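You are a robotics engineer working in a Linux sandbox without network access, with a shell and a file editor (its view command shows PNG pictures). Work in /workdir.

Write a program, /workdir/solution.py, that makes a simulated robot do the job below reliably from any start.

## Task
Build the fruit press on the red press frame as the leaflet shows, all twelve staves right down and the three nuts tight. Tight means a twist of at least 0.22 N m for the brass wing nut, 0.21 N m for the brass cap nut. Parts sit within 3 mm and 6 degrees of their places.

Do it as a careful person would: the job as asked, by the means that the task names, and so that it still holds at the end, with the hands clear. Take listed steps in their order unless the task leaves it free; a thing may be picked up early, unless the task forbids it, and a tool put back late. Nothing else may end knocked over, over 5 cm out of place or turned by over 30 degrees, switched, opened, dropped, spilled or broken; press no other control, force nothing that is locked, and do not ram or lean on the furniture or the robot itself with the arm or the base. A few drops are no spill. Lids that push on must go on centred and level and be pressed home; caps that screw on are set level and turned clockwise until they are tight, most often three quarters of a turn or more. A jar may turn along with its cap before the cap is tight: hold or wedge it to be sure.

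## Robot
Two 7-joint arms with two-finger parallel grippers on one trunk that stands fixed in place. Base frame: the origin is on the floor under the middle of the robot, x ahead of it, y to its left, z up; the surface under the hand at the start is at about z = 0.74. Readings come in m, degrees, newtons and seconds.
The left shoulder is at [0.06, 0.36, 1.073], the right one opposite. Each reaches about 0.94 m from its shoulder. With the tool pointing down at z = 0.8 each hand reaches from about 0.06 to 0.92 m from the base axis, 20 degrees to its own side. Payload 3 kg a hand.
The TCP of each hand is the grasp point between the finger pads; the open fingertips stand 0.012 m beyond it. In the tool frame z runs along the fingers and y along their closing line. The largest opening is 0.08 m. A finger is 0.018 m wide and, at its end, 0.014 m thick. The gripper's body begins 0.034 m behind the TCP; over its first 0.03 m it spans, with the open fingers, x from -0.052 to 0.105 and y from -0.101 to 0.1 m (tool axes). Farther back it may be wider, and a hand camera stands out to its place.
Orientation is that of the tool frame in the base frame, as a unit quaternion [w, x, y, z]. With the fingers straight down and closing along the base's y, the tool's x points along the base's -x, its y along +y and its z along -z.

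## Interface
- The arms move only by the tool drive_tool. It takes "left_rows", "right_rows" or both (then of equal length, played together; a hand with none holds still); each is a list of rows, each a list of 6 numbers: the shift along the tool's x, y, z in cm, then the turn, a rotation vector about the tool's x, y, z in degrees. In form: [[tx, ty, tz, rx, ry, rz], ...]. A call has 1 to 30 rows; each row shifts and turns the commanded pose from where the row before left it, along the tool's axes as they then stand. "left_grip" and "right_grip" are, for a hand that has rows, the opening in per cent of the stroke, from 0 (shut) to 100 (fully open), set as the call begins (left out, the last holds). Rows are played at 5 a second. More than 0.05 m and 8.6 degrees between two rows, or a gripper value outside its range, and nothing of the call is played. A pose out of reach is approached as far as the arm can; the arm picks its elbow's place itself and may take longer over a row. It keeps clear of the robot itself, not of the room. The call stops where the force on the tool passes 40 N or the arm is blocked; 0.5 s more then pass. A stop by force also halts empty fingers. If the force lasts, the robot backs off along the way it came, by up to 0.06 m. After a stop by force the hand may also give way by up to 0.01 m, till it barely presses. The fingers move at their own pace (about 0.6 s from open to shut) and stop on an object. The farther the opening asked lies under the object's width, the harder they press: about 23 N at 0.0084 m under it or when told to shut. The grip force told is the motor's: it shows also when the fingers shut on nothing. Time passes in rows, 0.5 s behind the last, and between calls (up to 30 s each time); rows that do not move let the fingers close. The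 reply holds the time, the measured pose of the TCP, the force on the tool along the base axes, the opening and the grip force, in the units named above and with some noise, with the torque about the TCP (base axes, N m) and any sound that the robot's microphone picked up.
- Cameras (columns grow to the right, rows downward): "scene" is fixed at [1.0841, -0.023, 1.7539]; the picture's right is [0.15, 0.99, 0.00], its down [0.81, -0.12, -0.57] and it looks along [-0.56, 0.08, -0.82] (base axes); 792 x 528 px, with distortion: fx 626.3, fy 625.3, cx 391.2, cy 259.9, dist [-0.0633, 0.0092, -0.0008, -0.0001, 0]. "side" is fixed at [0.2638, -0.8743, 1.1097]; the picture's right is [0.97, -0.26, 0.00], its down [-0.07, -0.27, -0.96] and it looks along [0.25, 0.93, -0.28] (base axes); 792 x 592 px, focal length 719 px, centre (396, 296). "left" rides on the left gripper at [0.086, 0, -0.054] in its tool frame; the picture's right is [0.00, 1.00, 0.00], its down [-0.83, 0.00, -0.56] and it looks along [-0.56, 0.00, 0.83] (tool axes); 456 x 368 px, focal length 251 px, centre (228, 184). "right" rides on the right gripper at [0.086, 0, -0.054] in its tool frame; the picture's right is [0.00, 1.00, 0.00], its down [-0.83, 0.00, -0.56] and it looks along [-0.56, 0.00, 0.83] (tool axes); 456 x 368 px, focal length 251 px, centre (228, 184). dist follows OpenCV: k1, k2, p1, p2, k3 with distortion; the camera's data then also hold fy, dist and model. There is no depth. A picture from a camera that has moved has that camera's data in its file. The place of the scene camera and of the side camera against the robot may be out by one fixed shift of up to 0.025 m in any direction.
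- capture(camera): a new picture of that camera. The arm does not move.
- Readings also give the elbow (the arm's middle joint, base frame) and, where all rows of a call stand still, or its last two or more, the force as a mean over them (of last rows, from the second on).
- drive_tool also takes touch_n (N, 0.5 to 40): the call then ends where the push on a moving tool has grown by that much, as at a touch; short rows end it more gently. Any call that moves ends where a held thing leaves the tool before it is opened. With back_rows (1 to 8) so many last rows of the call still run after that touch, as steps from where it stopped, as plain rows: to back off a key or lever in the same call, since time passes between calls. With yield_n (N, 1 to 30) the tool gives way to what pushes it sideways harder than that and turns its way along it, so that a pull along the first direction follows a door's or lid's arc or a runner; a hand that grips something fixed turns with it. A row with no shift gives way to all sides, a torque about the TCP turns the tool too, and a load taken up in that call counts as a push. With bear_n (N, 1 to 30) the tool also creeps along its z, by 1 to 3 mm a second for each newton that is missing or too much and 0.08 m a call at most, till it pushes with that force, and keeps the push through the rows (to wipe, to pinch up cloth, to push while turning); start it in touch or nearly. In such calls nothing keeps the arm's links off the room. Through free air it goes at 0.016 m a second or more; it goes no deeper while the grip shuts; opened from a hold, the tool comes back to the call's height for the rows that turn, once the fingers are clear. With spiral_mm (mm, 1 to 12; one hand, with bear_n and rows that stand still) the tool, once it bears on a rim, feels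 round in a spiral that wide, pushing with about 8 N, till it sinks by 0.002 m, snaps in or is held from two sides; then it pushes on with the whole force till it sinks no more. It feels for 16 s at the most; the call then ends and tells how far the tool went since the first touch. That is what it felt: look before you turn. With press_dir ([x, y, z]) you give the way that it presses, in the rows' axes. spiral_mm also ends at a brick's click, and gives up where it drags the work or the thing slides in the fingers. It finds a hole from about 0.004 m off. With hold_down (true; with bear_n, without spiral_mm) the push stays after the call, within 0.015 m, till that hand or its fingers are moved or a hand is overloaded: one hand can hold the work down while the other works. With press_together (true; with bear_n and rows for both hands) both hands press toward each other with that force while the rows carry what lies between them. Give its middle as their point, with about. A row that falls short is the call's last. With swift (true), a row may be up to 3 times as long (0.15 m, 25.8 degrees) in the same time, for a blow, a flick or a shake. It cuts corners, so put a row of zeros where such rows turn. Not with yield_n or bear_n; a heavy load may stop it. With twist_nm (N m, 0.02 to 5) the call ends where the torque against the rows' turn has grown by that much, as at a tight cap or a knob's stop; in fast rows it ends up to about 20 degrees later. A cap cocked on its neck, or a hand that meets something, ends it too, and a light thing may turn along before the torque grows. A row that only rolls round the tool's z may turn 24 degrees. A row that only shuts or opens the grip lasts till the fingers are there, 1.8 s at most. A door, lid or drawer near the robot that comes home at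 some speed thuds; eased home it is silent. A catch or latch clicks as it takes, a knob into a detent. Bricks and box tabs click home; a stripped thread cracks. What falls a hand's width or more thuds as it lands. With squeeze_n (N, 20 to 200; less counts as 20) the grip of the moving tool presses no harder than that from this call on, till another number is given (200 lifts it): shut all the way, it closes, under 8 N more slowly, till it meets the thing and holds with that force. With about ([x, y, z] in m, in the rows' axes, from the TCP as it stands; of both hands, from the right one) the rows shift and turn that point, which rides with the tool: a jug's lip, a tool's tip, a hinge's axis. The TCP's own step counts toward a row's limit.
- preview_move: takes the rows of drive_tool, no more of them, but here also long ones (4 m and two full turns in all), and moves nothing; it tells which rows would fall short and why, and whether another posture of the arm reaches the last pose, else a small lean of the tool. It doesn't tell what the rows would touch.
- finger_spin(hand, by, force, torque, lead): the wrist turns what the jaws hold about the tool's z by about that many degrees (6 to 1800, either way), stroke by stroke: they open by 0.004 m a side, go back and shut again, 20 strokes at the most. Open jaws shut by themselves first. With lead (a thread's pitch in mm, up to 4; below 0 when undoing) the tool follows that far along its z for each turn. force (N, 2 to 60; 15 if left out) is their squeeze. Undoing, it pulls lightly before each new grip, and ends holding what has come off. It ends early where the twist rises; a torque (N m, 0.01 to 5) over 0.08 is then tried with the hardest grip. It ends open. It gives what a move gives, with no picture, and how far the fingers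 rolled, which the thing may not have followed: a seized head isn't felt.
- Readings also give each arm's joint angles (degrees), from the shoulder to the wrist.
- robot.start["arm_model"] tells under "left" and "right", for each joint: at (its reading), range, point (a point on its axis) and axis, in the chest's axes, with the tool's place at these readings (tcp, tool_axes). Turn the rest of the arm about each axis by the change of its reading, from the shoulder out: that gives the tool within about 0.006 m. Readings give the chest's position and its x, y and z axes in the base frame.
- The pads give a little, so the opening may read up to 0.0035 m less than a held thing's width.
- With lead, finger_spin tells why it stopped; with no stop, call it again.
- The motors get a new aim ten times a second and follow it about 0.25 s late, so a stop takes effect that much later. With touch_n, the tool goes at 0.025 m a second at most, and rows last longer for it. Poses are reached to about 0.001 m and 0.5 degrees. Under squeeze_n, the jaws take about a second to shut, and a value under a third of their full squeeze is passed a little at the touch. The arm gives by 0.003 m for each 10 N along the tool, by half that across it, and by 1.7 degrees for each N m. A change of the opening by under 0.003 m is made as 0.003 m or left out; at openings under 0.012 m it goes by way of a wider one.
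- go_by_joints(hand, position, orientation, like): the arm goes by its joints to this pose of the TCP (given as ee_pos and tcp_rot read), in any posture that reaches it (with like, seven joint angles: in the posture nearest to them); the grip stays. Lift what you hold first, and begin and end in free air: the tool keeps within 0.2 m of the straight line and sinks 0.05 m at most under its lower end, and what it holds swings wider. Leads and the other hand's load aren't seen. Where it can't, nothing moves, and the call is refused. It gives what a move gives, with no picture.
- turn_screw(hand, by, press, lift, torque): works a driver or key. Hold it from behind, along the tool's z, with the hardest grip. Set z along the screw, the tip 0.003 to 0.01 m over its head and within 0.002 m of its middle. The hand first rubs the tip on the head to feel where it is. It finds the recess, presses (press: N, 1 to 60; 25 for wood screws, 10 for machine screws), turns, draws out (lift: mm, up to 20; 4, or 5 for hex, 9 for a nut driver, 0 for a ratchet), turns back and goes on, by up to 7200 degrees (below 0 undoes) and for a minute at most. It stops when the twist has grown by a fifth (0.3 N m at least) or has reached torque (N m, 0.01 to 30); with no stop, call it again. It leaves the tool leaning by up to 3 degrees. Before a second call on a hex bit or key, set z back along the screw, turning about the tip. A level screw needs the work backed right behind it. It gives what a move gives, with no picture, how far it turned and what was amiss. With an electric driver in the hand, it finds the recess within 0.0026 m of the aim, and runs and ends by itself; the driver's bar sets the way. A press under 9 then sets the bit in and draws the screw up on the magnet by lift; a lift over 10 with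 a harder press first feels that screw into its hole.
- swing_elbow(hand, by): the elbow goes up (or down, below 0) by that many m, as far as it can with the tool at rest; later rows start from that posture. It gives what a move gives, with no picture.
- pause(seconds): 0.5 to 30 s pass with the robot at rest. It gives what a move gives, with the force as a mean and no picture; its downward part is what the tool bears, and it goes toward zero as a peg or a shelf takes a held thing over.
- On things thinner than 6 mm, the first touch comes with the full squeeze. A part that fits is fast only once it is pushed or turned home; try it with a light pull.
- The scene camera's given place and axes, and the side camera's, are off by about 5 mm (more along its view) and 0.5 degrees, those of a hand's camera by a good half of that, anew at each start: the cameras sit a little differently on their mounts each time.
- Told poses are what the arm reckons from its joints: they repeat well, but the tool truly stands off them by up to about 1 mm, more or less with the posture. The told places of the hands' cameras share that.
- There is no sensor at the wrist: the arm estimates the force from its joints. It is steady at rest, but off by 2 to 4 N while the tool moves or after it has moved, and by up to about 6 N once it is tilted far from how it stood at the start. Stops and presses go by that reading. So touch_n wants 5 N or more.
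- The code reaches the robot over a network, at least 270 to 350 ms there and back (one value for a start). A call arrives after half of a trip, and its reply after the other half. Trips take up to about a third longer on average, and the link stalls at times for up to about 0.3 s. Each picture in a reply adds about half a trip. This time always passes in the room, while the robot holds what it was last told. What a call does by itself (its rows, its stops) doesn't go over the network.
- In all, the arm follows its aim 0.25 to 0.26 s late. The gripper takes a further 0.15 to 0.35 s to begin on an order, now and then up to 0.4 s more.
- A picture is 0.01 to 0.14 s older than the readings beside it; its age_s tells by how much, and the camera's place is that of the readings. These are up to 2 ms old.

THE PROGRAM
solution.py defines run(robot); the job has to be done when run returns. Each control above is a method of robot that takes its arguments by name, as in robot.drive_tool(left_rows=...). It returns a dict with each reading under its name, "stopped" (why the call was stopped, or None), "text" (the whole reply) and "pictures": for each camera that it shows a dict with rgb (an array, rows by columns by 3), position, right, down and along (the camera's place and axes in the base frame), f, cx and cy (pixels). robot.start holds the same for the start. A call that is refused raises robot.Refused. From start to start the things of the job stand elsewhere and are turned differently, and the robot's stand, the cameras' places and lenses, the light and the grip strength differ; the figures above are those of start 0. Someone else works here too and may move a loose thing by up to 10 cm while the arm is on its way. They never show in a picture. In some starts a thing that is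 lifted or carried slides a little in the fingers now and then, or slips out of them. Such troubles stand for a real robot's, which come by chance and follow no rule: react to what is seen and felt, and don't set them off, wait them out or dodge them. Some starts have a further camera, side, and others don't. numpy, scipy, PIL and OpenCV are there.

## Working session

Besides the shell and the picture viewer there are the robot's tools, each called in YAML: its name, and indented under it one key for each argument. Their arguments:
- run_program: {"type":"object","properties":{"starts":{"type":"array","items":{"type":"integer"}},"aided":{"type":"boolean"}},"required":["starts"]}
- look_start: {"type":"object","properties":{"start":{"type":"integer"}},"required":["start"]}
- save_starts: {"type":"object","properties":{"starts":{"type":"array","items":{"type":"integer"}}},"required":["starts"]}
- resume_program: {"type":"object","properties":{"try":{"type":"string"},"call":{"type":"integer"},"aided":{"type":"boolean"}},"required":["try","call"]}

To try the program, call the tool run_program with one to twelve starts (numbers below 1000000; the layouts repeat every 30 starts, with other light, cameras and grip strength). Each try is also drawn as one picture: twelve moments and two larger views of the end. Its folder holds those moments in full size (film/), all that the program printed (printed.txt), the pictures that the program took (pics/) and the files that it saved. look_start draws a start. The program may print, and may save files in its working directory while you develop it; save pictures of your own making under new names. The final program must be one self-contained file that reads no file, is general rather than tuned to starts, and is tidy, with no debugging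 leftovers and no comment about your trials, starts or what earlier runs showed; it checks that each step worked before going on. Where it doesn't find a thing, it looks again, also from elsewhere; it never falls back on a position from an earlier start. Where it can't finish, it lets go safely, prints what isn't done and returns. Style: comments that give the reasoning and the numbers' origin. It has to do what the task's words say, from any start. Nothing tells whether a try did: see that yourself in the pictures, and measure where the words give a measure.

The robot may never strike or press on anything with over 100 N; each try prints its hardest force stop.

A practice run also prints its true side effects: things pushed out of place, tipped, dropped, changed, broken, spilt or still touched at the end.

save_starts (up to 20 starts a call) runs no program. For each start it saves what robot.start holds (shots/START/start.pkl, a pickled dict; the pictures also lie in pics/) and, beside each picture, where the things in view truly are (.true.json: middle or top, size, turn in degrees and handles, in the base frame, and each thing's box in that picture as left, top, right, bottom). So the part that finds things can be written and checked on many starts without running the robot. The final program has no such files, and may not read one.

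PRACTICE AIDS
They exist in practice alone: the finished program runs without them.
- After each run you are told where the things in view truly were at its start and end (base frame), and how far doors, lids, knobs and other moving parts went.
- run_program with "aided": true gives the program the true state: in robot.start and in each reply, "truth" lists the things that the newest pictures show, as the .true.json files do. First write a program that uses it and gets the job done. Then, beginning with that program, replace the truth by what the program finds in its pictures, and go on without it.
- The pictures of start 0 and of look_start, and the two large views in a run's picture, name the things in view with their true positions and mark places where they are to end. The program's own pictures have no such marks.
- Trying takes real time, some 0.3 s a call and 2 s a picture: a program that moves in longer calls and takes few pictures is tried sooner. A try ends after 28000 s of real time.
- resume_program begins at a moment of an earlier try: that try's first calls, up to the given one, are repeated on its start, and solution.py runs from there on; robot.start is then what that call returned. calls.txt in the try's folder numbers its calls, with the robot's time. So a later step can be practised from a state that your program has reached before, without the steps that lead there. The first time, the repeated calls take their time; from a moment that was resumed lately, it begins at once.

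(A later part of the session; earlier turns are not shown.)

```bash
cd /workdir; cat src/f_grips.py src/g_hands.py
```

```text
# --------------------------------------------------------------------------
# Where each part belongs, and the ways to hold it.
# --------------------------------------------------------------------------

HOVER = 0.05    # from this far back, the hand's camera has a grip's place in its middle


@dataclasses.dataclass
class Grip:
    """A way to hold a part: the tool's pose in the part's frame, the part's
    width there, the opening to come with, and a price (0 for the best way)."""
    pose: np.ndarray
    width: float
    opening: float
    price: float = 0.0
    slant: bool = False     # the hand comes in along its fingers, not from above
    rough: bool = False     # the part may turn as the fingers shut
    out: np.ndarray = None  # the shift that frees the part, if it can't leave as the hand came
    swivel: float = 0.0     # the upper arm's roll, to keep the wrist off a post or the bar

    def back(self, tool):
        return -tool[:3, 2] if self.slant or abs(tool[2, 1]) > 0.1 else Z

    def fits(self, gap):
        """The pads give by up to 3.5 mm, and a part that turns may show them a narrower side."""
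        return gap > self.width / 3 if self.rough else -4 * MM < gap - self.width < 2 * MM


def grips_from_above(x, z, yaws, width, opening, about=0.0, price=0.0, lean=0.0):
    """Grips at (x, 0, z) mm of a part, turned by about round its z. At yaw 0 the
    fingers close along y; a lean above 0 is away from the camera."""
    return [Grip(turn(Z * about) @ hand_pose((x * MM, 0, z * MM), yaw, -lean), width * MM, opening * MM, price)
            for yaw in yaws]


def finger_drop(lean):
    """How far (mm) the fingers' lowest corner is under the TCP."""
    return FINGERTIP * np.cos(np.radians(lean)) + 9 * abs(np.sin(np.radians(lean)))


@dataclasses.dataclass
class Part:
    """A kind of part: its seats on the frame, the turn after which it sits the same,
    how far (mm) over its seat it first meets something, and its grips when upright."""
    seats: list
    period: int
    entry: float
    grips: list


def on_posts(z):
    return [at_mm(0, side * POST_Y, z) for side in (1, -1)]


HEAD_SEAT = POST_SHOULDER - BAR_FOOT
PARTS = {
    # Held across the double wall of the top hoop, at one of the slots.
    "cage": Part([at_mm(z=TRAY_FLOOR) @ turn(Z * 90)], 180, PIN_TOP - TRAY_FLOOR,
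                 [grip for k in range(12)
                  for grip in grips_from_above(SLOT_RADIUS, CAGE_TOP - 8, (90, -90), 15, 36, 15 + 30 * k)]),
    "stave": Part([turn(Z * (15 + 30 * k)) @ at_mm(SLOT_RADIUS, 0, TRAY_FLOOR) for k in range(12)], 180, CAGE_TOP,
                  [grip for lean in (0, 20, -20) for grip in grips_from_above(
                      0, STAVE_LENGTH - 9, (90, -90), 10, 26, price=abs(lean) / 30, lean=lean)]),
    # By the spindle's square, best closing along the bar: the camera then sees both holes.
    "head": Part([at_mm(z=HEAD_SEAT) @ turn(Z * 90)], 180, POST_TOP - POST_SHOULDER,
                 grips_from_above(0, SQUARE_FOOT + FINGERTIP + 1, (90, -90), 10, 34)
                 + grips_from_above(0, SQUARE_FOOT + FINGERTIP + 1, (0, 180), 10, 34, price=1.0)),
    # The small parts are held with the fingertips just over whatever they rest on.
    "collar": Part(on_posts(HEAD_SEAT + BAR_TOP), 15, POST_TOP - HEAD_SEAT - BAR_TOP,
                   grips_from_above(0, FINGERTIP + 1, range(0, 360, 15), 24, 36)),
    "wing nut": Part(on_posts(HEAD_SEAT + BAR_TOP + COLLAR_TOP), 30, POST_TOP - HEAD_SEAT - BAR_TOP - COLLAR_TOP,
                     grips_from_above(0, FINGERTIP + 2, (0, 180), 17, 30)),
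    # Across the hub's corners, between the arms; close to the robot the hand has to lean.
    "handle": Part([at_mm(z=HEAD_SEAT + SQUARE_FOOT)], 90, SPINDLE_TOP - SQUARE_FOOT,
                   [grip for lean in (0, 15, -15) for grip in grips_from_above(
                       0, finger_drop(lean) + 1, (45, 135, 225, 315), 39.6, 56, price=abs(lean) / 30, lean=lean)]),
    "cap nut": Part([at_mm(z=HEAD_SEAT + SQUARE_FOOT + HANDLE_TOP)], 36, SPINDLE_TOP - SQUARE_FOOT - HANDLE_TOP,
                    grips_from_above(0, CAP_TOP - 3, range(0, 360, 36), 27.5, 42)),
}
SMALL = ("collar", "wing nut", "cap nut")


def grip_on_wing_tips(lean, camera):
    """For a wing nut on its side, whose y is up. The hand leans toward the nut's
    top, with its camera on that side (1) or on the other one (-1). The fingers'
    lowest corner all but touches the table, and the tips come as far inside both
    of its edges as that allows."""
    cos, sin = np.cos(np.radians(lean)), np.sin(np.radians(lean))
    along, under = -(cos * Y + sin * Z), cos * Z - sin * Y
    inside = (HUB_RADIUS - 0.3) / (cos + sin)
    place = WING_TIP_Z * Z - (FINGERTIP - inside) * along - (9 - inside) * under
    return Grip(from_axes(camera * under, np.cross(along, camera * under), along, place * MM), 0.0412, 0.054)


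# At the table the hand can lean 20 degrees toward its camera and 48 away from it.
# Swung from one to the other, it raises a lying wing nut by 68 degrees. Let go on
# its foot's rim, the nut drops the last 22 by itself: it would tip back from 42.
RAISING_GRIPS = [grip_on_wing_tips(20, 1), grip_on_wing_tips(48, -1)]

# Where a large part can be pinched when it has fallen: the place, the line along which the
# fingers shut, and the width. A rod is given by its own line instead, and pinched across it.
FLATS = {"stave": [(Z * z, line, width) for z in (12, 35, 60, 85, 108) for line, width in ((X, 10), (Y, 26))],
         "cage": [(point + Z * z, unit(point), 15) for point in ring(SLOT_RADIUS, 0, 12, 15) for z in (7, 79)]}
RODS = {"handle": [(line * far + Z * 6, line, 12.4) for line in (X, -X, Y, -Y) for far in (30, 45)],
        "head": [(Z * z, Z, 14) for z in (95, 112)]}


def pinches(thing):
    """Grips on a large part as it lies, at any lean that keeps the hand off the part. The
    place is in the pads' middle, or else 4 mm from the fingers' lowest corner."""
    matrix, grips = thing.pose[:3, :3], []
    places = [(point, matrix @ line, width) for point, line, width in FLATS.get(thing.kind, [])]
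    places += [(point, np.cross(matrix @ line, Z), width) for point, line, width in RODS.get(thing.kind, [])]
    for (point, line, width), side, lean, shallow in itertools.product(
            places, (1, -1), (0, 20, -20, 36, -36, 44, -44, 50, -50, 56, -56), (False, True)):
        if norm(line) < 0.2 or abs(line[2]) > 0.7:
            continue
        line = side * unit(line)
        down = unit(line[2] * line - Z)
        sink = at_mm(z=4 - finger_drop(lean)) @ turn(Y * lean) if shallow else turn(Y * lean) @ at_mm(z=-3)
        tool = from_axes(np.cross(line, down), line, down, apply(thing.pose, point * MM)) @ sink
        opening = (width + 16) * MM
        hand = apply(tool, np.vstack([hand_skin(1), finger_skin(round(opening, 3))]))
        if clearance(hand, 0.0, [thing], 3 * MM) > 2 * MM:
            price = 0.2 + 0.15 * shallow + abs(lean) / 300 + abs(line[2]) / 2
            grips.append(Grip(inv(thing.pose) @ tool, width * MM, opening, price, True))
    return grips


@functools.lru_cache(maxsize=8)
def rough_grips(kind, up):
    """Every other way, aslant or by the pads' corners, to get hold of a small part whose
    own direction up points upward: those where the pads meet its widest spot squarely."""
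    rest = np.eye(4)
    rest[:3, :3] = Rotation.align_vectors([Z], [up])[0].as_matrix()
    outline = apply(rest, np.vstack([SHAPES[kind].points, SHAPES[kind].corners()]))
    under = np.r_[(outline.min(axis=0) + outline.max(axis=0))[:2] / 2, outline[:, 2].min()]
    rest, outline, grips = shift(*-under) @ rest, outline - under, []
    for yaw, lean, rise, ahead in itertools.product(range(0, 360, 10), (0, -10, 10, -20, 20, 34, 48), (1, 5, 12),
                                                    (0, -4, 4, -8, 8, -12, 12, -17, 17)):
        tool = turn(Z * yaw) @ hand_pose((ahead * MM, 0, (finger_drop(lean) + rise) * MM), 0, -lean)
        x, y, z = apply(inv(tool), outline).T / MM
        depth = np.minimum(8.7 - np.abs(x), np.minimum(11.0 - z, z + 5.5))      # inside the pads' outline
        near = depth > -3
        if not near.any():
            continue
        ends = [near & (y > y[near].max() - 0.25), near & (y < y[near].min() + 0.25)]
        margin, width = min(depth[end].max() for end in ends), np.ptp(y[near])
        skew = max(max(values[a].min() - values[b].max() for a, b in (ends, ends[::-1])) for values in (x, z))
        if margin > 1.2 and skew < 0.25 * width and width > 3:
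            pose = inv(rest) @ tool @ at_mm(y=(y.min() + y.max()) / 2)
            # A single wing is a poor hold: the nut twists out of it.
            price = float(0.3 + 0.8 * ramp(margin, 4, 1) + abs(lean) / 200 + ramp(skew, 0, 0.5 * width) + 1.5 * (width < 12))
            grips += [Grip(pose, width * MM, (np.ptp(y) + 6) * MM, price + 0.1 * slant, slant, True)
                      for slant in ((False, True) if lean > 10 else (False,))]
    return grips


def fingertips_on(thing):
    """The ways to bring the shut fingers' tips to 2 mm over a part's top, or anywhere along a stave."""
    skin, grips = thing.skin, []
    points = apply(thing.pose, np.outer((8, 34, 60, 86, 112), Z * MM)) if thing.kind == "stave" else [thing.middle]
    for point, yaw, lean in itertools.product(points, range(0, 360, 30), (0, 20, -20, 34, 48)):
        apart = np.linalg.norm((skin - point)[:, :2], axis=1)
        top = skin[apart < apart.min() + 0.012, 2].max()
        tool = hand_pose((*point[:2], top + (finger_drop(lean) + 2) * MM), yaw, -lean)
        grips.append(Grip(inv(thing.pose) @ tool, 0.0, 0.0, abs(lean) / 200 + 3 * norm(point - thing.middle), lean > 20))
    return grips


def all_grips(thing):
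    """Every way to get hold of a part as it lies."""
    grips = RAISING_GRIPS if thing.on_its_side else PARTS[thing.kind].grips
    return grips + (rough_grips(thing.kind, tuple(np.round(thing.pose[2, :3], 2))) if thing.kind in SMALL else pinches(thing))


@functools.cache
def hand_drops():
    """For each lean of the hand: the lean, the way up in the tool's frame, and how high the TCP
    has to be so that the fingers clear the table by 1 mm and the rest of the hand by 4."""
    leans = np.arange(-54, 55, 2)
    ups = np.array([hand_pose(Z, 0, -lean)[2, :3] for lean in leans])
    return leans, ups, np.maximum((finger_drop(leans) + 1) * MM, 4 * MM - (hand_skin(1) @ ups.T).min(axis=0))


def landing(kind, hold):
    """How a part in the hand is best put on the table at the origin: the price of what then
    remains to be done (0 once it will stand, 1 for each further swing), and its pose.
    A stave stands only if it is plumb; the other parts right themselves from 22 degrees."""
    leans, ups, drops = hand_drops()
    heights = apply(hold, shape_skin(SHAPES[kind])) @ ups.T
    aloft = np.maximum(0, drops + heights.min(axis=0))
    tilts = np.degrees(np.arccos(np.clip(ups @ hold[:3, 2], -1, 1)))
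    tilts = np.minimum(tilts, 180 - tilts) if kind in REVERSIBLE else tilts
    prices = np.where(tilts < (3 if kind == "stave" else 23), tilts / (130 if kind in SMALL else 30),
                      0.8 + (tilts > 115) + np.abs(tilts - 90) / 150 + np.ptp(heights, axis=0) / 0.3 * (kind == "cage"))
    best = np.argmin(prices + np.abs(leans) / 110 * (prices < 0.8) + np.abs(leans) / 300 * (prices >= 0.8)
                     + aloft / 0.01 + 9 * (aloft > 0.005))
    pose = hand_pose(Z, 0, -leans[best]) @ hold
    if tilts[best] < 3:
        up = np.sign(pose[2, 2]) * pose[:3, 2]
        pose = turn(np.degrees(np.cross(up, Z))) @ pose
    put = Thing(kind, pose)
    return prices[best] + aloft[best] / 0.01, shift(*-put.middle[:2], aloft[best] - put.skin[:, 2].min()) @ pose


# --------------------------------------------------------------------------
# Taking a part up, setting it down and fitting it in.
# --------------------------------------------------------------------------

DEAR = 1.0      # a grip of this price comes within 3 mm of something, or near a joint's end
SWIVELS = (0, 25, -25, 50, -50)


@dataclasses.dataclass
class Plan:
    arm: Arm
    grip: Grip
    goal: np.ndarray
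    first: float        # the price of taking the part
    total: float        # and of putting it at its goal as well


class Hands(Bench):
    def __init__(self, robot):
        super().__init__(robot)
        self.trying = []        # the tool's pose in the grip that is being tried
        self.missed = []        # and in those that ended in trouble

    # ---- planning

    def price(self, arm, pose, gap, things, back=Z, out=None, swivel=0.0):
        """What a pose of the hand costs, come to along back and from high above, and left by
        the shift out: 0 if it is easy, 1 or so near a joint's end or an obstacle, or infinite."""
        skin = apply(pose, np.vstack([arm.skin, finger_skin(round(gap, 3))]))
        # A few of the hand's points rule most poses out at little cost.
        if pose[2, 2] > -0.45 or skin[:, 2].min() < self.table - MM or any(
                clearance(skin[::every], 0.0, things, MM) < 0.5 * MM for every in (11, 1)):
            return np.inf
        start = arm.natural(pose, swivel)
        if start is None:
            return np.inf
        across = ramp(arm.sign * (self.frame.pose[1, 3] - pose[1, 3]), 0.05, 0.35)
        tried = sum(norm(place_of(pose) - place_of(other)) < 0.02 and norm(rotvec_of(inv(pose) @ other)) < 20
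                    for other in self.missed)
        price = 0.6 * (across + tried) + (0.2 * abs(start[6] - arm.limits[6].mean()) + 0.4 * abs(start[4])) / 180
        # Each way is traced up to the height at which a stave passes over the posts.
        room, slack = 0.008, arm.slack(start)
        highs = np.arange(0.04, max(0.05, self.table + 0.33 - pose[2, 3]), 0.04)
        for way in [HOVER * back] + ([] if out is None else [out]):
            joints = start
            for move in [way * share for share in np.linspace(0, 1, int(norm(way) / 0.015) + 2)] + [way + high * Z for high in highs]:
                station = shift(*move) @ pose
                joints = arm.solve(station, joints, 8)
                slack = min(slack, arm.slack(joints) + 4)
                if slack < 6:
                    return np.inf
                room = clearance(*arm.balls(station, joints, gap, False), [*things, arm.berth], room)
                if room < 0.5 * MM:
                    return np.inf
        return float(price + ramp(slack, 25, 6) + 2 * ramp(room, 0.008, 0.0) ** 2)

    def passes(self, thing, things, *ways, give=MM):
        """Whether a thing can be shifted by these ways in turn without running into the others."""
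        skin = thing.skin
        least = min(clearance(skin, 0.0, things, 2 * MM), 2 * MM) - give
        for way in ways:
            if clearance(np.vstack(np.linspace(skin, skin + way, int(norm(way) / 0.005) + 2)), 0.0, things, 2 * MM) < least:
                return False
            skin = skin + way
        return True
< truncated lines 274-341 >
...da item: item[0])[:2]]
        return spots

    def plan_setting_out(self, thing):
        """A plan that puts a part on a bare place, where it is easily taken again,
        and swings it toward upright on the way."""
        spots, others = self.free_spots(thing), self.others(thing)
        now = 0.8 * (not thing.upright) + (tilt_of(thing.pose) > 115)
        grips = []
        for grip in all_grips(thing):
            # A rough grip makes an unsure swing, and mere moves, one after another, lead nowhere.
            left = landing(thing.kind, inv(grip.pose))[0]
            doubt = 0.3 * grip.rough if left < now else 0.7 * thing.moves
            grips.append(dataclasses.replace(grip, price=grip.price + left + doubt))

        @functools.cache
        def next_swing(k, heading):
            """A part put on its side is taken again by a hand that leans over its top."""
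            if thing.kind == "wing nut":
                tool = flat(*spots[k], heading + 90) @ WING_NUT_LYING @ RAISING_GRIPS[1].pose
            else:
                tool = hand_pose(spots[k] + 0.04 * Z, heading, -48)
            return min(2.0, *(self.price(arm, tool, 0.054, others) for arm in self.arms))

        def goals_for(grip):
            left, pose = landing(thing.kind, inv(grip.pose))
            for k, yaw in itertools.product(range(len(spots)), range(0, 360, 45)):
                goal = flat(*spots[k], yaw) @ pose
                heading = 15 * round(np.degrees(np.arctan2(goal[1, 2], goal[0, 2])) / 15)
                yield goal, (left >= 0.8 and next_swing(k, heading)) + 0.3 * norm(spots[k] - thing.middle)

        return self.plan(thing, grips, goals_for)

    def plan_dragging(self, thing):
        """A plan that slides a part along under the shut fingers' tips, to where it has more room."""
        things, ways = self.others(thing), []

        def room(way):
            over = thing.middle + way + np.outer((0.0, 0.04, 0.08, 0.14, 0.2), Z)
            return np.mean([clearance(point[None], 0.0, things, 0.13) for point in over])

        for along in ring(0.02, 0, 24):
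            free = itertools.takewhile(lambda way: (thing.middle + way)[0] > self.frame.pose[0, 3] - 0.19
                                       and self.passes(thing, things, way, give=4 * MM), np.outer(range(1, 8), along))
            gains = [(room(way) - room(0 * way) - 0.07 * norm(way), way) for way in free]
            ways += [(gain, way) for gain, way in gains if 0.004 < gain >= max(gains, key=lambda item: item[0])[0]
                     or 0.004 < gain and abs(norm(way) - 0.04) < MM]
        stances = (grip for *_, grip in self.reaches(thing, fingertips_on(thing), things))
        grips = [dataclasses.replace(grip, price=grip.price + 3 - 40 * gain, out=way)
                 for grip in itertools.islice(stances, 16) for gain, way in ways]
        for price, arm, grip in self.reaches(thing, grips, things):
            return Plan(arm, grip, shift(*grip.out) @ thing.pose, price, price)
        return None

    # ---- taking

    def take(self, thing):
        """Gets a part into a hand, held so that it can go to its seat; gives the plan. A part
        that lies badly is first set out, and one that can't be gripped is first dragged."""
        part = PARTS[thing.kind]
        goals = [(thing.seat @ turn(Z * yaw), 0.0) for yaw in range(0, 360, part.period)]
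        for _ in range(12):
            plan = self.plan(thing, part.grips, lambda grip: goals)
            if plan and plan.first < (DEAR if thing.kind in SMALL or not thing.upright else 3 * DEAR):
                detour = None
            else:
                detour = self.plan_setting_out(thing)
            if plan and not (detour and detour.first + 0.3 < plan.first):
                if self.pick(thing, plan):
                    return plan
            elif not (detour and detour.first < 3.5 * DEAR) and (slide := self.plan_dragging(thing)):
                self.drag(thing, slide)
            elif detour:
                self.set_out(thing, detour)
            else:
                raise Stuck(f"no hand can take the {thing.kind} to its seat")
        raise Trouble(f"the {thing.kind} could not be got ready")

    def approach(self, thing, plan):
        """Looks from close by, then brings the fingers to the thing; False if it is not
        where the plan had it, so that a new plan is needed."""
        arm, grip = plan.arm, plan.grip
        planned = thing.pose @ grip.pose
        self.trying = [planned]
        say('pick' if grip.opening else 'drag', thing.kind, arm.side, f'{plan.first:.2f}/{plan.total:.2f} rough {grip.rough} slant {grip.slant} lean {180 - tilt_of(planned):.0f} yaw {yaw_of(planned @ FINGERS_DOWN):.0f} -> {yaw_of(plan.goal @ grip.pose @ FINGERS_DOWN):.0f} tilt {tilt_of(thing.pose):.0f} -> {tilt_of(plan.goal):.0f}', f'swivel {grip.swivel}' * bool(grip.swivel), '' if grip.out is None else grip.out / MM)  #DEV
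        self.travel(arm, shift(*grip.back(planned) * HOVER) @ planned, grip.opening, grip.swivel)
        view = arm.look()
        if view.share(thing, self.others(thing)) > 0.3 and not self.spot(thing, [view], 0.15):
            self.missed += self.trying
            self.search(thing)
            return False
        tool = thing.pose @ grip.pose
        moved, back = inv(planned) @ tool, grip.back(tool)
        if (norm(place_of(moved)) > 0.006 or norm(rotvec_of(moved)) > 8
                or self.price(arm, tool, grip.opening, self.others(thing), back, grip.out, grip.swivel) > plan.first + DEAR):
            return False
        arm.follow(between(arm.pose, shift(*back * 0.03) @ tool, 0.01, 4.0), rest=1)
        arm.follow(between(arm.pose, tool, 0.005), touch_n=TOUCH)
        if norm(place_of(inv(arm.pose) @ tool)) > 0.002:
            say('missed', place_of(inv(arm.pose) @ tool) / MM, arm.force, arm.stopped)  #DEV
            arm.slide(back * HOVER, 0.012)
            raise Trouble(f"the fingers met something on their way to the {thing.kind}")
        return True

    def pick(self, thing, plan):
        """Grips a thing and lifts it; False if a new plan is needed."""
        if not self.approach(thing, plan):
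            return False
        arm, grip = plan.arm, plan.grip
        miss, back = place_of(inv(arm.pose) @ thing.pose @ grip.pose), grip.back(arm.pose)
        arm.set_grip(0.0)
        say('grasp', miss / MM, 'gap', arm.gap, f'of {grip.width:.4f}', arm.force, arm.reply[arm.side + '_grasp_force'])  #DEV
        if not grip.fits(arm.gap):
            arm.set_grip(grip.opening)
            arm.slide(back * HOVER, 0.012)
            raise Trouble(f"the {thing.kind} could not be gripped")
        # The shutting fingers have centred the part between them.
        arm.load, arm.hold, arm.held_gap = thing, shift(miss[0], 0, miss[2]) @ inv(grip.pose), arm.gap
        thing.home = thing.pose
        if grip.out is not None:
            arm.slide(grip.out, 0.006, rest=1)
        else:
            arm.slide(back * (HOVER if grip.slant else 0.03), 0.012, rest=0)
        return True

    def drag(self, thing, plan):
        """The pads have more friction on a part than the table has, if not by much: it may lag."""
        if not self.approach(thing, plan):
            return
        arm = plan.arm
        bearing = {"bear_n": 10, "press_dir": (-arm.pose[2, :3]).tolist()}
        arm.drive([STILL] * 5, **bearing)
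        arm.slide(plan.grip.out, 0.005, rest=1, **bearing)
        say('dragged', (place_of(arm.pose) - place_of(plan.goal @ plan.grip.pose)) / MM, arm.force, arm.stopped)  #DEV
        arm.slide(HOVER * Z, 0.012)
        self.missed += self.trying
        thing.pose = plan.goal
        if not self.spot(thing, [arm.look()], 0.1):
            self.search(thing)

    def check_hold(self, arm, view):
        """Measures how the load sits in the fingers, and tells how far that has
        changed. It can slide along the pads and turn between them, but hardly
        move in other ways."""
        thing, camera, fingers = arm.load, inv(arm.mount), view.blockers([])

        def fitted(hold):
            fit = Fit([(view, thing.shape, lambda x: camera @ nudge(x) @ hold, fingers)],
                      (2.0, 0.7, 1.0, 1.5, 3.0, 2.0), (4, 3, 2, 1.5))
            return fit.match, nudge(fit.x) @ hold

        match, hold = fitted(arm.hold)
        first = match  #DEV
        offsets, tried = lattice(0.012, 0, 0.015, step=0.7 * MM), []
        for pitch in sorted({*range(-30, 31, 3), *range(-9, 10)}):
            turned = turn(Y * pitch) @ hold
            total, count = view.scan(thing.shape, camera @ turned, offsets @ camera[:3, :3].T, fingers)
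            tried.append((total.max() / (count + 10), shift(*offsets[total.argmax()]) @ turned))
        slid = max((fitted(start) for _, start in sorted(tried, key=lambda item: -item[0])[:4]), key=lambda item: item[0])
        if slid[0] > match + 0.05:
            match, hold = slid
        change = hold @ inv(arm.hold)
        say('hold', thing.kind, mmdeg(change), f'match {first:.2f} {match:.2f} gap {arm.gap}')  #DEV
        arm.hold, thing.pose = hold, arm.pose @ hold
        return norm(place_of(change)) + norm(rotvec_of(change)) * MM

    # ---- putting down

    def release(self, arm, clearance_each_side=0.006, back=Z):
        arm.load = None
        arm.set_grip(min(STROKE, arm.gap + 2 * clearance_each_side))
        arm.slide(HOVER * back, 0.015)

    def set_down(self, arm, goal, back=Z):
        """Lets the load go at a pose on the table or in a rack."""
        thing, tool = arm.load, goal @ inv(arm.hold)
        swivel = min(SWIVELS, key=lambda swivel: abs(swivel) / 20 + self.price(arm, tool, arm.gap, self.others(thing), swivel=swivel))
        self.travel(arm, lifted(tool, HOVER), swivel=swivel)
        arm.follow(between(arm.pose, lifted(tool, 0.02), 0.01) + between(lifted(tool, 0.02), lifted(tool, 0.5 * MM), 0.004), touch_n=TOUCH)
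        say('set down', mmdeg(inv(tool) @ arm.pose)[:3], arm.force, arm.stopped)  #DEV
        if arm.pose[2, 3] - tool[2, 3] > 0.012:
            raise Trouble(f"something is in the way of the {thing.kind}")
        self.release(arm, 0.009, back)

    def set_out(self, thing, plan):
        """Takes a part to its bare place. There a look shows how it sits in the fingers by now."""
        if not self.pick(thing, plan):
            return
        arm, grip = plan.arm, plan.grip
        spot = plan.goal @ inv(landing(thing.kind, inv(grip.pose))[1])
        self.travel(arm, lifted(plan.goal @ grip.pose, HOVER))
        self.check_hold(arm, arm.look())
        left, pose = landing(thing.kind, arm.hold)
        say('landing', round(left, 2), f'tilt {tilt_of(pose):.0f} lean {180 - tilt_of(pose @ inv(arm.hold)):.0f}')  #DEV
        self.set_down(arm, spot @ pose, grip.back(spot @ pose @ inv(arm.hold)))
        thing.moves += 1
        self.adopt(thing, thing)
        if left < 0.8:
            thing.pose = flat(*thing.pose[:2, 3], self.table, yaw_of(thing.pose))
        if not self.spot(thing, [arm.look()], 0.08):
            self.search(thing)

    # ---- fitting in

    def aim(self, view, thing):
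        """Where the thing's seat is in the picture that also shows the thing: the
        errors of camera and arm are then the same for both, and drop out."""
        guide = {"cage": self.frame, "head": self.frame, "stave": self.all_of("cage")[0]}.get(thing.kind)
        hiding = self.others(guide)
        if guide is None:
            guide = Thing("stud", lifted(thing.seat, PARTS[thing.kind].entry * MM))
            hiding = [other for other in hiding if other.kind not in ("frame", "head")]
        fit = Fit([(view, guide.shape, lambda x: inv(view.camera) @ at_mm(*x) @ guide.pose, view.blockers(hiding))],
                  (1.5, 1.5, 0.4))
        say('aim', fit.x, fit.doubt, round(fit.match, 2), fit.count)  #DEV
        return at_mm(*fit.x[:2]) if fit.match > 0.4 and fit.count > 15 else np.eye(4)

    def lower(self, arm, goal):
        """Lowers the load till it bears on something; tells how far over goal that is.
        A stop comes 0.25 s late, so it goes slowly where it may meet something, and it
        aims 10 mm too deep, since the arm gives before it feels the touch."""
        height, entry, rows = (arm.load.pose[2, 3] - goal[2, 3]) / MM, PARTS[arm.load.kind].entry, []
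        while height > -10:
            step = 5.0 if 8 < height < entry - 4 else 1.8
            rows.append([*(arm.pose[2, :3] * -step / 10), 0, 0, 0])
            height -= step
        arm.drive(rows + [STILL], touch_n=TOUCH)
        say('lowered', mmdeg(inv(goal) @ arm.load.pose), arm.force, arm.stopped)  #DEV
        return arm.load.pose[2, 3] - goal[2, 3]

    def fit_in(self, arm, goal, proud=0.0):
        """Brings the load over goal and lowers it till it stands proud of that by
        no more than given. Gives the goal as the arm has found it."""
        thing = arm.load
        entry = PARTS[thing.kind].entry * MM
        # From 25 mm over the entry the camera sees in under the load. A stave waits
        # 15 mm further out, where its foot shows against the tray, not against wood.
        aside = 0.015 * unit((place_of(goal) - place_of(self.frame.pose))[:2]) if thing.kind == "stave" else (0, 0)
        for tries in range(5):
            self.travel(arm, shift(*aside, entry + 0.025) @ goal @ inv(arm.hold))
            view = arm.look()
            if self.check_hold(arm, view) > 0.008:
                continue
            found = self.aim(view, thing) @ goal
            tool = found @ inv(arm.hold)
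            arm.follow(between(arm.pose, lifted(tool, entry + 0.02), 0.008, 2.0)
                       + between(lifted(tool, entry + 0.02), lifted(tool, entry + 0.005), 0.008))
            short = self.lower(arm, lifted(found, proud))
            if short > 0.0025 and tries:
                arm.drive([STILL] * 3, bear_n=8, spiral_mm=3)
                say('spiral', mmdeg(inv(found) @ thing.pose), arm.stopped)  #DEV
                short = self.lower(arm, lifted(found, proud))
            # It may seem too deep if it has been pushed up between the fingers.
            if -0.008 < short < 0.0025:
                return found
            arm.slide((found[2, 3] + entry + 0.025 - thing.pose[2, 3]) * Z, 0.008)
        raise Trouble(f"the {thing.kind} does not go into its place")

    def let_go(self):
        """After trouble: a loose load goes back where it came from, or failing that
        straight down, and the hand rises clear."""
        arm = self.active
        if arm is None:
            return
        if arm.load and arm.load.state == "loose":
            thing = arm.load
            try:
                self.set_down(arm, thing.home)
                thing.pose = thing.home
            except Trouble:
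                if arm.load:
                    arm.slide((self.table - thing.skin[:, 2].min()) * Z, 0.005, touch_n=TOUCH)
                    thing.state = "lost"
        self.release(arm)
```

```bash
cd /workdir; sed -n 58,135p src/g_hands.py
```

```text
    def passes(self, thing, things, *ways, give=MM):
        """Whether a thing can be shifted by these ways in turn without running into the others."""
        skin = thing.skin
        least = min(clearance(skin, 0.0, things, 2 * MM), 2 * MM) - give
        for way in ways:
            if clearance(np.vstack(np.linspace(skin, skin + way, int(norm(way) / 0.005) + 2)), 0.0, things, 2 * MM) < least:
                return False
            skin = skin + way
        return True

    def ways_out(self, thing, things):
        """The shortest few shifts that free a part, if it can't be lifted straight up."""
        if thing.kind == "stave" and tilt_of(thing.pose) < 40:      # it stands, or leans in a slot
            return [0.04 * thing.pose[:3, 2]] * (tilt_of(thing.pose) > 3)
        if self.passes(thing, things, 0.2 * Z):
            return []
        ways = (way for far in (10, 20, 40, 70, 100) for rise in (3, far) for way in ring(far, rise) * MM)
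        return list(itertools.islice((way for way in ways if self.passes(thing, things, way, 0.2 * Z)), 3))

    def reaches(self, thing, grips, things):
        """Yields (price, arm, grip) for the grips that an arm can get to, the cheap ones
        first. Dear grips are only worked out when the cheaper ones are used up."""
        waiting = []
        for grip in sorted(grips, key=lambda grip: grip.price):
            while waiting and waiting[0][0] < grip.price + 0.3:
                yield waiting.pop(0)
            tool = thing.pose @ grip.pose
            for arm in self.arms:
                price = grip.price + self.price(arm, tool, grip.opening, things, grip.back(tool), grip.out, grip.swivel)
                if price < np.inf:
                    waiting.append((price + 0.15 * (arm is not self.active), arm, grip))
            waiting.sort(key=lambda pick: pick[0])
        yield from waiting

    def picks(self, thing, grips, things):
        """The same for taking a thing up. Failing a way out it is just pulled, and may work itself free."""
        if ways := self.ways_out(thing, things):
            grips = ([dataclasses.replace(grip, out=way) for grip in grips for way in ways]
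                     + [dataclasses.replace(grip, price=grip.price + 2 * DEAR) for grip in grips])
        return self.reaches(thing, [dataclasses.replace(grip, swivel=swivel, price=grip.price + bool(swivel) * (0.6 + abs(swivel) / 150))
                                    for grip in grips for swivel in SWIVELS], things)

    def effort(self, thing, things):
        """The price of taking a thing from among these things, in whatever way."""
        return next(self.picks(thing, all_grips(thing), things), [np.inf])[0]

    def plan(self, thing, grips, goals_for):
        """A cheap choice of arm, grip and goal, or None. goals_for(grip) gives poses with their prices."""
        things, known, best = self.others(thing), {}, None
        for first, arm, grip in self.picks(thing, grips, things):
            if (best and (first > best.total or len(known) > 120)) or len(known) > 1500:
                break
            for goal, extra in goals_for(grip):
                tool = goal @ grip.pose
                key = arm.side, grip.slant, tuple(np.round(tool, 3).ravel())
                if key not in known:
                    known[key] = self.price(arm, tool, grip.width + 0.01, things, grip.back(tool), HOVER * Z if grip.slant else None)
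                if first + known[key] + extra < (best.total if best else np.inf):
                    best = Plan(arm, grip, goal, first, first + known[key] + extra)
        return best

    def free_spots(self, thing):
        """Bare places beyond the racks, two on each side, from which an arm can take
        the thing to its seat. The table's edge is 0.25 m before the frame."""
        able = [arm for arm in self.arms if arm.stretch(place_of(thing.seat)) < REACH]
        radius, spots = thing.radius, []
        for side in (1, -1):
            rated = []
            for x, y in itertools.product(np.arange(-0.17, 0.14, 0.05), (0.33, 0.38, 0.43, 0.48, 0.53)):
                place = apply(self.frame.pose, (x, side * y, 0))
                room = clearance(np.array([place + 0.005 * Z]), 0.0, self.others(thing), radius + 0.09)
                # An arm is most at ease 0.45 m from its shoulder.
                strain = min((abs(arm.stretch(place) - 0.45) for arm in able), default=1.0)
                if (room > radius + 0.01 and x - radius > -0.22 and strain < REACH - 0.47
                        and (norm(place - thing.middle) > 0.06 or not thing.upright)):
                    rated.append((0.3 * strain - room + 0.1 * y + 0.5 * max(0.0, -0.1 - x), place))
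            spots += [place for _, place in sorted(rated, key=lambda item: item[0])[:2]]
```

```bash
cd /workdir; cat src/h_press.py; grep -n -v " turn " runs/034_start85/say.txt | grep -vE "stave|aim|lowered|grasp" | head -90 | cut -c1-190
```

```text
# --------------------------------------------------------------------------
# The leaflet's steps.
# --------------------------------------------------------------------------

# All three threads have a lead of 1.25 mm, and a nut takes hold 7.7 mm over its seat.
LEAD, NUT_RISE = 1.25 * MM / 360, 7.7 * MM
SEATING = NUT_RISE / LEAD       # degrees from there to the seat
TIGHT = {"wing nut": 0.22, "cap nut": 0.21}
TWIST_NOISE = 0.085             # N m: the arm's estimate scatters by this from move to move
# A weak grip slips round the smooth cap nut at about the mark. Under that twist the nut
# creeps on, 0.4 degrees a second for each N m, and holds 0.025 N m more for each degree:
# so it gains a hundredth in each step, as a step lasts a good second.
CREEP = 0.01


class Press(Hands):
    def build(self):
        if not self.attempt(self.survey):
            return
        self.give_seats()
        for later, kinds in ((("cage", "stave"), ("cage", "stave")),
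                             (("head",), ("head", "collar", "wing nut", "handle", "cap nut"))):
            self.attempt(self.clear_away, later)
            for kind in kinds:
                # A part that can't be got at now may be once its like are out of the way.
                waiting = self.all_of(kind)
                for _ in range(2):
                    waiting = [thing for thing in waiting
                               if not self.attempt(self.screw_on if kind in TIGHT else self.put_in, thing)]
                if waiting:
                    return

    def attempt(self, step, *arguments):
        """Does a step, and tells whether it got done. After trouble it lets
        go, looks round and begins the step anew, unless it is stuck again."""
        patience = 8
        while patience > 0:
            try:
                step(*arguments)
                save(self)  #DEV
                return True
            except Trouble as trouble:
                print(f"Trouble: {trouble}.")
                say('TROUBLE', str(trouble)[:200])  #DEV
                save(self)  #DEV
                patience -= 4 if isinstance(trouble, Stuck) else 1
            self.missed += self.trying
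            self.trying = []
            with contextlib.suppress(Trouble):
                self.let_go()
            with contextlib.suppress(Trouble):
                if self.frame:
                    self.review()
            save(self)  #DEV
        return False

    def give_seats(self):
        """Like parts share out their seats so that the ways are short, and within one arm's reach."""
        def way(start, end):
            stretch = min(max(arm.stretch(start), arm.stretch(end)) for arm in self.arms)
            return norm(end - start) ** 2 + 100 * max(0.0, stretch - REACH + 0.05) ** 2

        for kind, part in PARTS.items():
            things, seats = self.all_of(kind), [self.frame.pose @ seat for seat in part.seats]
            ways = [[way(thing.middle, place_of(seat)) for seat in seats] for thing in things]
            for k, seat in zip(*optimize.linear_sum_assignment(ways)):
                things[k].seat = seats[seat]

    def clear_away(self, kinds):
        """Sets out the small parts that will be hard to get at once these kinds are built in."""
        for thing in [thing for kind in SMALL for thing in self.all_of(kind, "loose")]:
            for _ in range(4):
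                later = self.effort(thing, [Thing(other.kind, other.seat) if other.kind in kinds else other
                                            for other in self.others(thing)])
                plan = later > DEAR and self.effort(thing, self.others(thing)) < later - 0.2 and self.plan_setting_out(thing)
                say('clear?', thing.kind, f'later {later:.2f}', plan and round(plan.first, 2))  #DEV
                if not plan:
                    break
                self.set_out(thing, plan)

    def inspect(self, arm, thing, poses, state):
        """Looks whether a thing that was let go is at one of the poses, within the
        3 mm that the job allows; if not, it counts as lost."""
        view, others = arm.look(), self.others(thing)
        seen = match_edges(thing.kind, [view], others, poses, 0.004, 2)
        off = norm(place_of(seen.pose) - place_of(poses[0]))
        say('inspect', thing.kind, mmdeg(inv(poses[0]) @ seen.pose), f'e{seen.edges:.2f} c{seen.colour:.2f}')  #DEV
        if not seen.convincing or off > 0.003:
            thing.state = "lost"
            raise Trouble(f"the {thing.kind} is not in its place")
        thing.pose, thing.state = flat(*place_of(poses[0]), yaw_of(seen.pose)), state

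    def fell_in(self, thing):
        """Whether a part turns out to be in a free seat of its kind; if so, it keeps that one."""
        for other in self.all_of(thing.kind, "loose"):
            off = inv(other.seat) @ thing.pose
            if norm(place_of(off)) < 0.003 and tilt_of(off) < 5 and abs(wrap(yaw_of(off), PARTS[thing.kind].period)) < 8:
                thing.seat, other.seat, thing.state = other.seat, thing.seat, "built in"
                return True
        return False

    def put_in(self, thing):
        if thing.state == "lost":
            self.search(thing)
        if self.fell_in(thing):
            return
        plan = self.take(thing)
        self.fit_in(plan.arm, plan.goal)
        self.release(plan.arm)
        self.inspect(plan.arm, thing, [plan.goal], "built in")

    # ---- the nuts

    def screw_on(self, nut):
        if nut.state == "lost":
            self.search(nut)
        if nut.arm and norm(place_of(nut.pose) - place_of(self.nut_pose(nut, 0))) < 0.005:
            nut.state = "started"
        if nut.state == "loose":
            self.start_nut(nut)
        self.tighten(nut)

    def start_nut(self, nut):
        """Sets a nut on its stud and turns it under light pressure till it holds."""
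        plan = self.take(nut)
        arm, goal = plan.arm, plan.goal
        for _ in range(3):
            # The wrist winds back beforehand, so that the first stroke is a long one.
            self.travel(arm, lifted(goal @ inv(arm.hold), PARTS[nut.kind].entry * MM + 0.025))
            goal = goal @ turn(Z * -arm.roll(10 - arm.roll_room(-1)))
            seat = self.fit_in(arm, goal, NUT_RISE)
            turned = arm.roll(min(235.0, arm.roll_room()), 8.5, bear_n=5)
            nut.seat, nut.arm, nut.turned, nut.twists = seat, arm, turned, []
            # A light pull: a nut that has taken hold keeps the hand from rising. The
            # first 5 mm or so only take back the arm's give under the pressure.
            low = arm.pose[2, 3]
            arm.slide(0.013 * Z, 0.001, touch_n=7)
            risen = arm.pose[2, 3] - low
            say('started', nut.kind, f'turned {turned:.0f} z {(low - seat[2, 3] + arm.hold[2, 3] * -1) / MM:.2f} risen {risen / MM:.2f}', arm.force, arm.stopped)  #DEV
            if risen < 0.004:
                nut.state = "started"
                self.release(arm, 0.02)
                return
        raise Trouble(f"the {nut.kind} does not take its thread")

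    def nut_pose(self, nut, yaw):
        return flat(*place_of(nut.seat), yaw) @ shift(z=max(0.0, NUT_RISE - nut.turned * LEAD))

    def grip_nut(self, arm, nut):
        """Shuts the fingers on a nut, with the TCP put back on the stud's axis first."""
        grip = PARTS[nut.kind].grips[0]
        nut.pose = self.nut_pose(nut, yaw_of(arm.pose @ FINGERS_DOWN))
        arm.follow(between(arm.pose, nut.pose @ grip.pose, 0.005), touch_n=TOUCH if arm.pose[2, 3] > nut.pose[2, 3] + 0.03 else None)
        arm.set_grip(0.0)
        if not grip.fits(arm.gap):
            raise Trouble(f"the {nut.kind} could not be gripped on its stud")

    def tighten(self, nut):
        """Runs a nut down in long strokes, then in short steps till the twist is
        surely over what is asked."""
        arm, grip = nut.arm, PARTS[nut.kind].grips[0]
        period, wide = (180, 0.056) if nut.kind == "wing nut" else (36, 0.04)
        self.travel(arm, lifted(self.nut_pose(nut, yaw_of(arm.pose @ FINGERS_DOWN)) @ grip.pose, HOVER), wide)
        yaws = yaw_of(arm.pose @ FINGERS_DOWN) + np.arange(-period / 2, period / 2, 9)
        self.inspect(arm, nut, [self.nut_pose(nut, yaw) for yaw in yaws], "started")
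        arm.roll(-wrap(yaw_of(nut.pose) - yaw_of(arm.pose @ FINGERS_DOWN), period))
        self.grip_nut(arm, nut)
        while not self.is_tight(nut):
            if len(nut.twists) > 400:
                raise Trouble(f"the {nut.kind} does not get tight")
            if arm.roll_room() < 10:
                arm.set_grip(wide)
                arm.roll(-(arm.roll_room(-1) // period) * period, 24.0)
                self.grip_nut(arm, nut)
            far = SEATING - 220 - nut.turned
            early = bool(nut.twists) and nut.twists[-1][1] > 0.45
            if far < 10 or early:
                nut.turned += arm.roll(6.0, rest=0)
            else:
                nut.turned += arm.roll(min(far, arm.roll_room()), twist_nm=0.6)
            nut.twists.append((nut.turned, arm.torque[2]))
            say(f'turn {nut.turned:.0f} T {arm.torque[2]:.2f} F', arm.force, arm.gap, arm.stopped)  #DEV
            if abs(nut.turned - SEATING + 220) < 5: save(self)  #DEV
        self.release(arm, 0.012)
        yaws = yaw_of(arm.pose @ FINGERS_DOWN) + np.arange(-period / 2, period / 2, 9)
        self.inspect(arm, nut, [self.nut_pose(nut, yaw) for yaw in yaws], "built in")

    def is_tight(self, nut):
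        """Whether the last readings of the twist, less those of the nut running free
        and less three times their scatter, make 1.4 times the mark."""
        free = [twist for turned, twist in nut.twists[:-1] if turned < SEATING - 80]
        if len(free) < 3:
            return False
        counts = np.arange(1, len(nut.twists) + 1)
        means = np.cumsum([twist for _, twist in nut.twists[::-1]]) / counts - np.mean(free)
        sure = means - 3 * TWIST_NOISE * np.sqrt(1 / counts + 1 / len(free))
        return bool((sure * (1 + CREEP * counts) > 1.4 * TIGHT[nut.kind]).any())


def run(robot):
    press = Press(robot)
    press = begin(robot, Press)  #DEV
    press.build()
    for arm in press.arms:
        with contextlib.suppress(Trouble):
            press.park(arm)
    left = [thing.kind for thing in press.things if thing.state not in ("fixed", "built in")]
    if left or len(press.all_of("cap nut", "built in")) < 1:
        print("Not done:", ", ".join(left) or "the whole press")
    else:
        print("The press is built.")
1:[5 9s] front 1.61 1.36 0
2:[26 48s] calibrated [600.2 -0. 740.3] -0.02 0.86 10
3:[26 48s] survey head [(array([ -23., -321.]), 0.86)] True
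4:[26 48s] survey cage [(array([ 66., 435.]), 0.75)] True
5:[26 48s] survey handle [(array([-102.,  379.]), 0.61), (array([-55., -93.]), 0.36), (array([159.,   6.]), 0.33)] True
6:[26 48s] survey cap nut [(array([-102., -428.]), 0.78), (array([ -88., -100.]), 0.42), (array([-142.,   33.]), 0.35)] True
7:[26 48s] survey wing nut [(array([-93., -99.]), 0.76), (array([-143.,   40.]), 0.68), (array([ 246., -715.]), 0.33)] False
8:[26 48s] survey wing nut [(array([-143.,   40.]), 0.68), (array([ 284., -700.]), 0.35), (array([ 246., -715.]), 0.33)] True
9:[26 48s] survey collar [(array([102., 117.]), 0.79), (array([-237., -130.]), 0.72), (array([-258.,  295.]), 0.31)] True
10:[26 48s] survey collar [(array([-237., -130.]), 0.72), (array([-228., -130.]), 0.32), (array([-258.,  295.]), 0.31)] True
11:[26 48s] clear? collar later 1.11 False
12:[26 48s] clear? collar later 0.29 False
13:[26 48s] clear? wing nut later 0.65 False
14:[26 48s] clear? wing nut later 0.58 False
15:[26 48s] clear? cap nut later 0.02 False
16:[26 48s] pick cage left 0.18/0.21 rough False slant False lean 0 yaw -11 -> -105 tilt 0 -> 0  
17:[31 88s] spot cage ['0.85/0.80'] [-0.5 -0.5 0.7 -0.1 0.2 0.1]
19:[39 107s] hold cage [-0.1 -0. -0.1 -0.2 0.1 -0.1] match 0.85 0.85 gap 0.015
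22:[44 117s] inspect cage [ 0.2 0.7 -0.3 0.1 -0. 0.1] e0.85 c0.77
107:[231 549s] clear? collar later 1.62 1.26
108:[231 549s] pick collar left 1.26/1.42 rough True slant False lean 20 yaw 10 -> -45 tilt 0 -> 20  
109:[237 574s] spot collar ['0.84/0.75'] [-0.4 -0. 0.1 0. -0. 0. ]
111:[244 590s] hold collar [-0.1 -0.2 -0.2 -0.5 0.3 -0.3] match 0.64 0.64 gap 0.0222
112:[244 590s] landing 0.15 tilt 20 lean 0
113:[246 595s] set down [-0.1 -0.2 -0.7] [-0.5 -0.4 1.5] None
114:[249 600s] spot collar ['0.73/0.68'] [ 3.8 -1.8 0.2 0. -0. -0. ]
115:[249 600s] clear? collar later 0.04 False
116:[249 600s] clear? collar later 0.28 False
117:[249 600s] clear? wing nut later 0.80 False
118:[249 600s] clear? wing nut later 0.73 False
119:[249 600s] clear? cap nut later 0.18 False
120:[249 600s] pick head right 0.19/0.28 rough False slant False lean 0 yaw 88 -> -0 tilt 0 -> 0  
121:[253 609s] spot head ['0.86/0.91'] [-0.6 -0. -0.5 0.1 0. 0.2]
123:[261 626s] hold head [-0.6 -0. -0.1 -0. -0.2 -0.1] match 0.87 0.87 gap 0.0099
126:[266 638s] inspect head [-0.1 -0.6 -0.4 0.1 -0.1 -0.1] e0.84 c0.83
127:[266 638s] pick collar left 0.16/1.05 rough False slant False lean 0 yaw -25 -> -90 tilt 0 -> 0  
128:[272 651s] spot collar ['0.70/0.68'] [-0.2 -0.4 0. 0. -0. 8. ]
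130:[278 665s] hold collar [-0.3 -0. 0.2 -0.1 0.1 -0. ] match 0.74 0.74 gap 0.0225
133:[283 675s] inspect collar [-0.4 0.2 0.3 0. -0. -0.1] e0.71 c0.52
134:[283 675s] pick collar left 0.16/1.14 rough False slant False lean 0 yaw -105 -> -90 tilt 0 -> 0  
135:[287 687s] spot collar ['0.79/0.61'] [ 0.2 -0.3 0.1 -0. 0. -0. ]
137:[293 700s] hold collar [-0. -0.1 -0.2 -0.3 0.4 -0. ] match 0.77 0.77 gap 0.0231
140:[298 710s] inspect collar [ 0.1 -0.7 0.3 -0. 0. -0.1] e0.81 c0.30
141:[298 710s] pick wing nut right 1.61/1.84 rough True slant False lean 10 yaw 44 -> -0 tilt 90 -> 91  
142:[301 720s] elbow 0.0 [-14.7 -25.8 -14.5 132.5 -6.1 72.6 -26. ] 0.038
143:[305 728s] spot wing nut ['0.76/0.43', '0.43/0.50'] [ 0.8 -0.2 -0.3 -0. -0.3 0. ]
145:[312 744s] hold wing nut [-0.8 -0.4 0.4 -0.1 0.2 -0.4] match 0.83 0.83 gap 0.0348
146:[312 744s] landing 0.8 tilt 90 lean 10
147:[315 750s] set down [-0.1 -0.5 -1.4] [ 0.3 -1.2 0.7] None
148:[318 754s] spot wing nut ['0.74/0.83', '0.31/0.58'] [ 3.6 -0.7 -1.6 -0. 0.1 -17. ]
149:[318 754s] pick wing nut right 0.26/0.31 rough False slant False lean 48 yaw 51 -> 0 tilt 90 -> 22  
150:[320 759s] spot wing nut ['0.69/0.90', '0.68/0.90'] [ -0.7 -0. 0.6 -0.1 0.6 -17. ]
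152:[326 772s] hold wing nut [-1.3 0.5 0.9 0.7 1. 1.4] match 0.77 0.77 gap 0.0396
153:[326 772s] landing 0.16 tilt 21 lean 22
154:[328 778s] set down [-0.8 -0.9 -0.4] [-0.2 -0.3 0.7] None
155:[331 782s] spot wing nut ['0.73/0.84', '0.74/0.84'] [ -0.4 0.7 -0.3 -0. 0. -18.7]
156:[331 782s] pick wing nut right 0.04/1.17 rough False slant False lean 0 yaw 70 -> 60 tilt 0 -> 0  
157:[334 788s] spot wing nut ['0.77/0.83', '0.76/0.83'] [ 0.1 0.4 0.1 -0. -0. -0.4]
159:[343 807s] hold wing nut [-0.4 -0.2 0.7 -0.6 -1.4 -1.2] match 0.74 0.74 gap 0.0162
162:[347 820s] started wing nut turned 235 z 6.84 risen 0.00 [-5.6 -2.1 2. ] tool changed by as much as was as
163:[351 826s] inspect wing nut [ 0.9 -0. -0. -0. -0. 111.9] e0.81 c0.53
222:[459 1016s] inspect wing nut [ 0.5 0.6 -0.2 -0. -0. 123.8] e0.78 c0.52
223:[459 1016s] pick wing nut right 0.74/0.91 rough True slant False lean 34 yaw 122 -> 0 tilt 0 -> 22  
224:[462 1029s] spot wing nut ['0.05/0.00'] [11.2 0.9 0. 0. 0. -5.3]
225:[473 1051s] guess wing nut [ -93.1 -217.8 13.8] tilt 98 0.54/0.42
226:[486 1080s] close 5 [ -92.7 -219.4 13.4] tilt 103 0.49/0.23
227:[486 1080s] guess wing nut [ 89.5 214. 17.9] tilt 83 0.49/0.29
228:[498 1114s] close 5 [ 86.8 210.2 17.5] tilt 75 0.55/0.13
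229:[498 1114s] guess wing nut [-146.6 210.2 16.4] tilt 80 0.63/0.17
230:[504 1128s] guess wing nut [ 92.4 216.9 16.5] tilt 90 0.54/0.34
231:[512 1147s] close 4 [ 46.5 202.1 18.5] tilt 87 0.63/0.05
232:[512 1147s] guess wing nut [-49.7 214.5 17.3] tilt 75 0.55/0.26
233:[523 1174s] close 5 [ 7.8 202.1 15.3] tilt 88 0.59/0.06
234:[523 1174s] guess wing nut [ -7.5 210.5 17.7] tilt 109 0.52/0.24
235:[534 1203s] close 5 [ 9.1 202. 14.7] tilt 86 0.84/0.09
236:[538 1214s] guess wing nut [ 16.3 198.6 10.3] tilt 104 0.86/0.00
237:[545 1228s] guess wing nut [ -2.7 219. 17.1] tilt 93 0.54/0.32
238:[557 1254s] close 5 [-47.2 201.7 14. ] tilt 89 0.84/0.04
239:[557 1254s] guess wing nut [-82.7 213.4 11.6] tilt 29 0.48/0.27
240:[565 1276s] close 4 [-145.6 206.8 16.4] tilt 91 0.61/0.03
241:[565 1276s] guess wing nut [ 42.8 219.5 17.5] tilt 95 0.52/0.33
242:[576 1303s] close 5 [ 11.3 201.6 15.2] tilt 89 0.86/0.00
243:[580 1314s] guess wing nut [ 46.5 219.2 20.3] tilt 90 0.78/0.25
244:[592 1339s] close 5 [ 88. 201.8 15.2] tilt 89 0.79/0.03
245:[592 1339s] guess wing nut [ -0.5 223.6 12.8] tilt 71 0.50/0.32
246:[603 1367s] close 5 [-24.4 201.4 14.3] tilt 90 0.86/0.04
247:[603 1367s] guess wing nut [ 99.8 223.4 14.3] tilt 73 0.64/0.00
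248:[612 1388s] guess wing nut [ 87.9 -215.2 20.1] tilt 75 0.53/0.33
249:[622 1413s] close 5 [ 78.1 -201.6 12.1] tilt 86 0.82/0.14
250:[622 1413s] guess wing nut [ -54.8 -220.1 16.5] tilt 76 0.71/0.18
```

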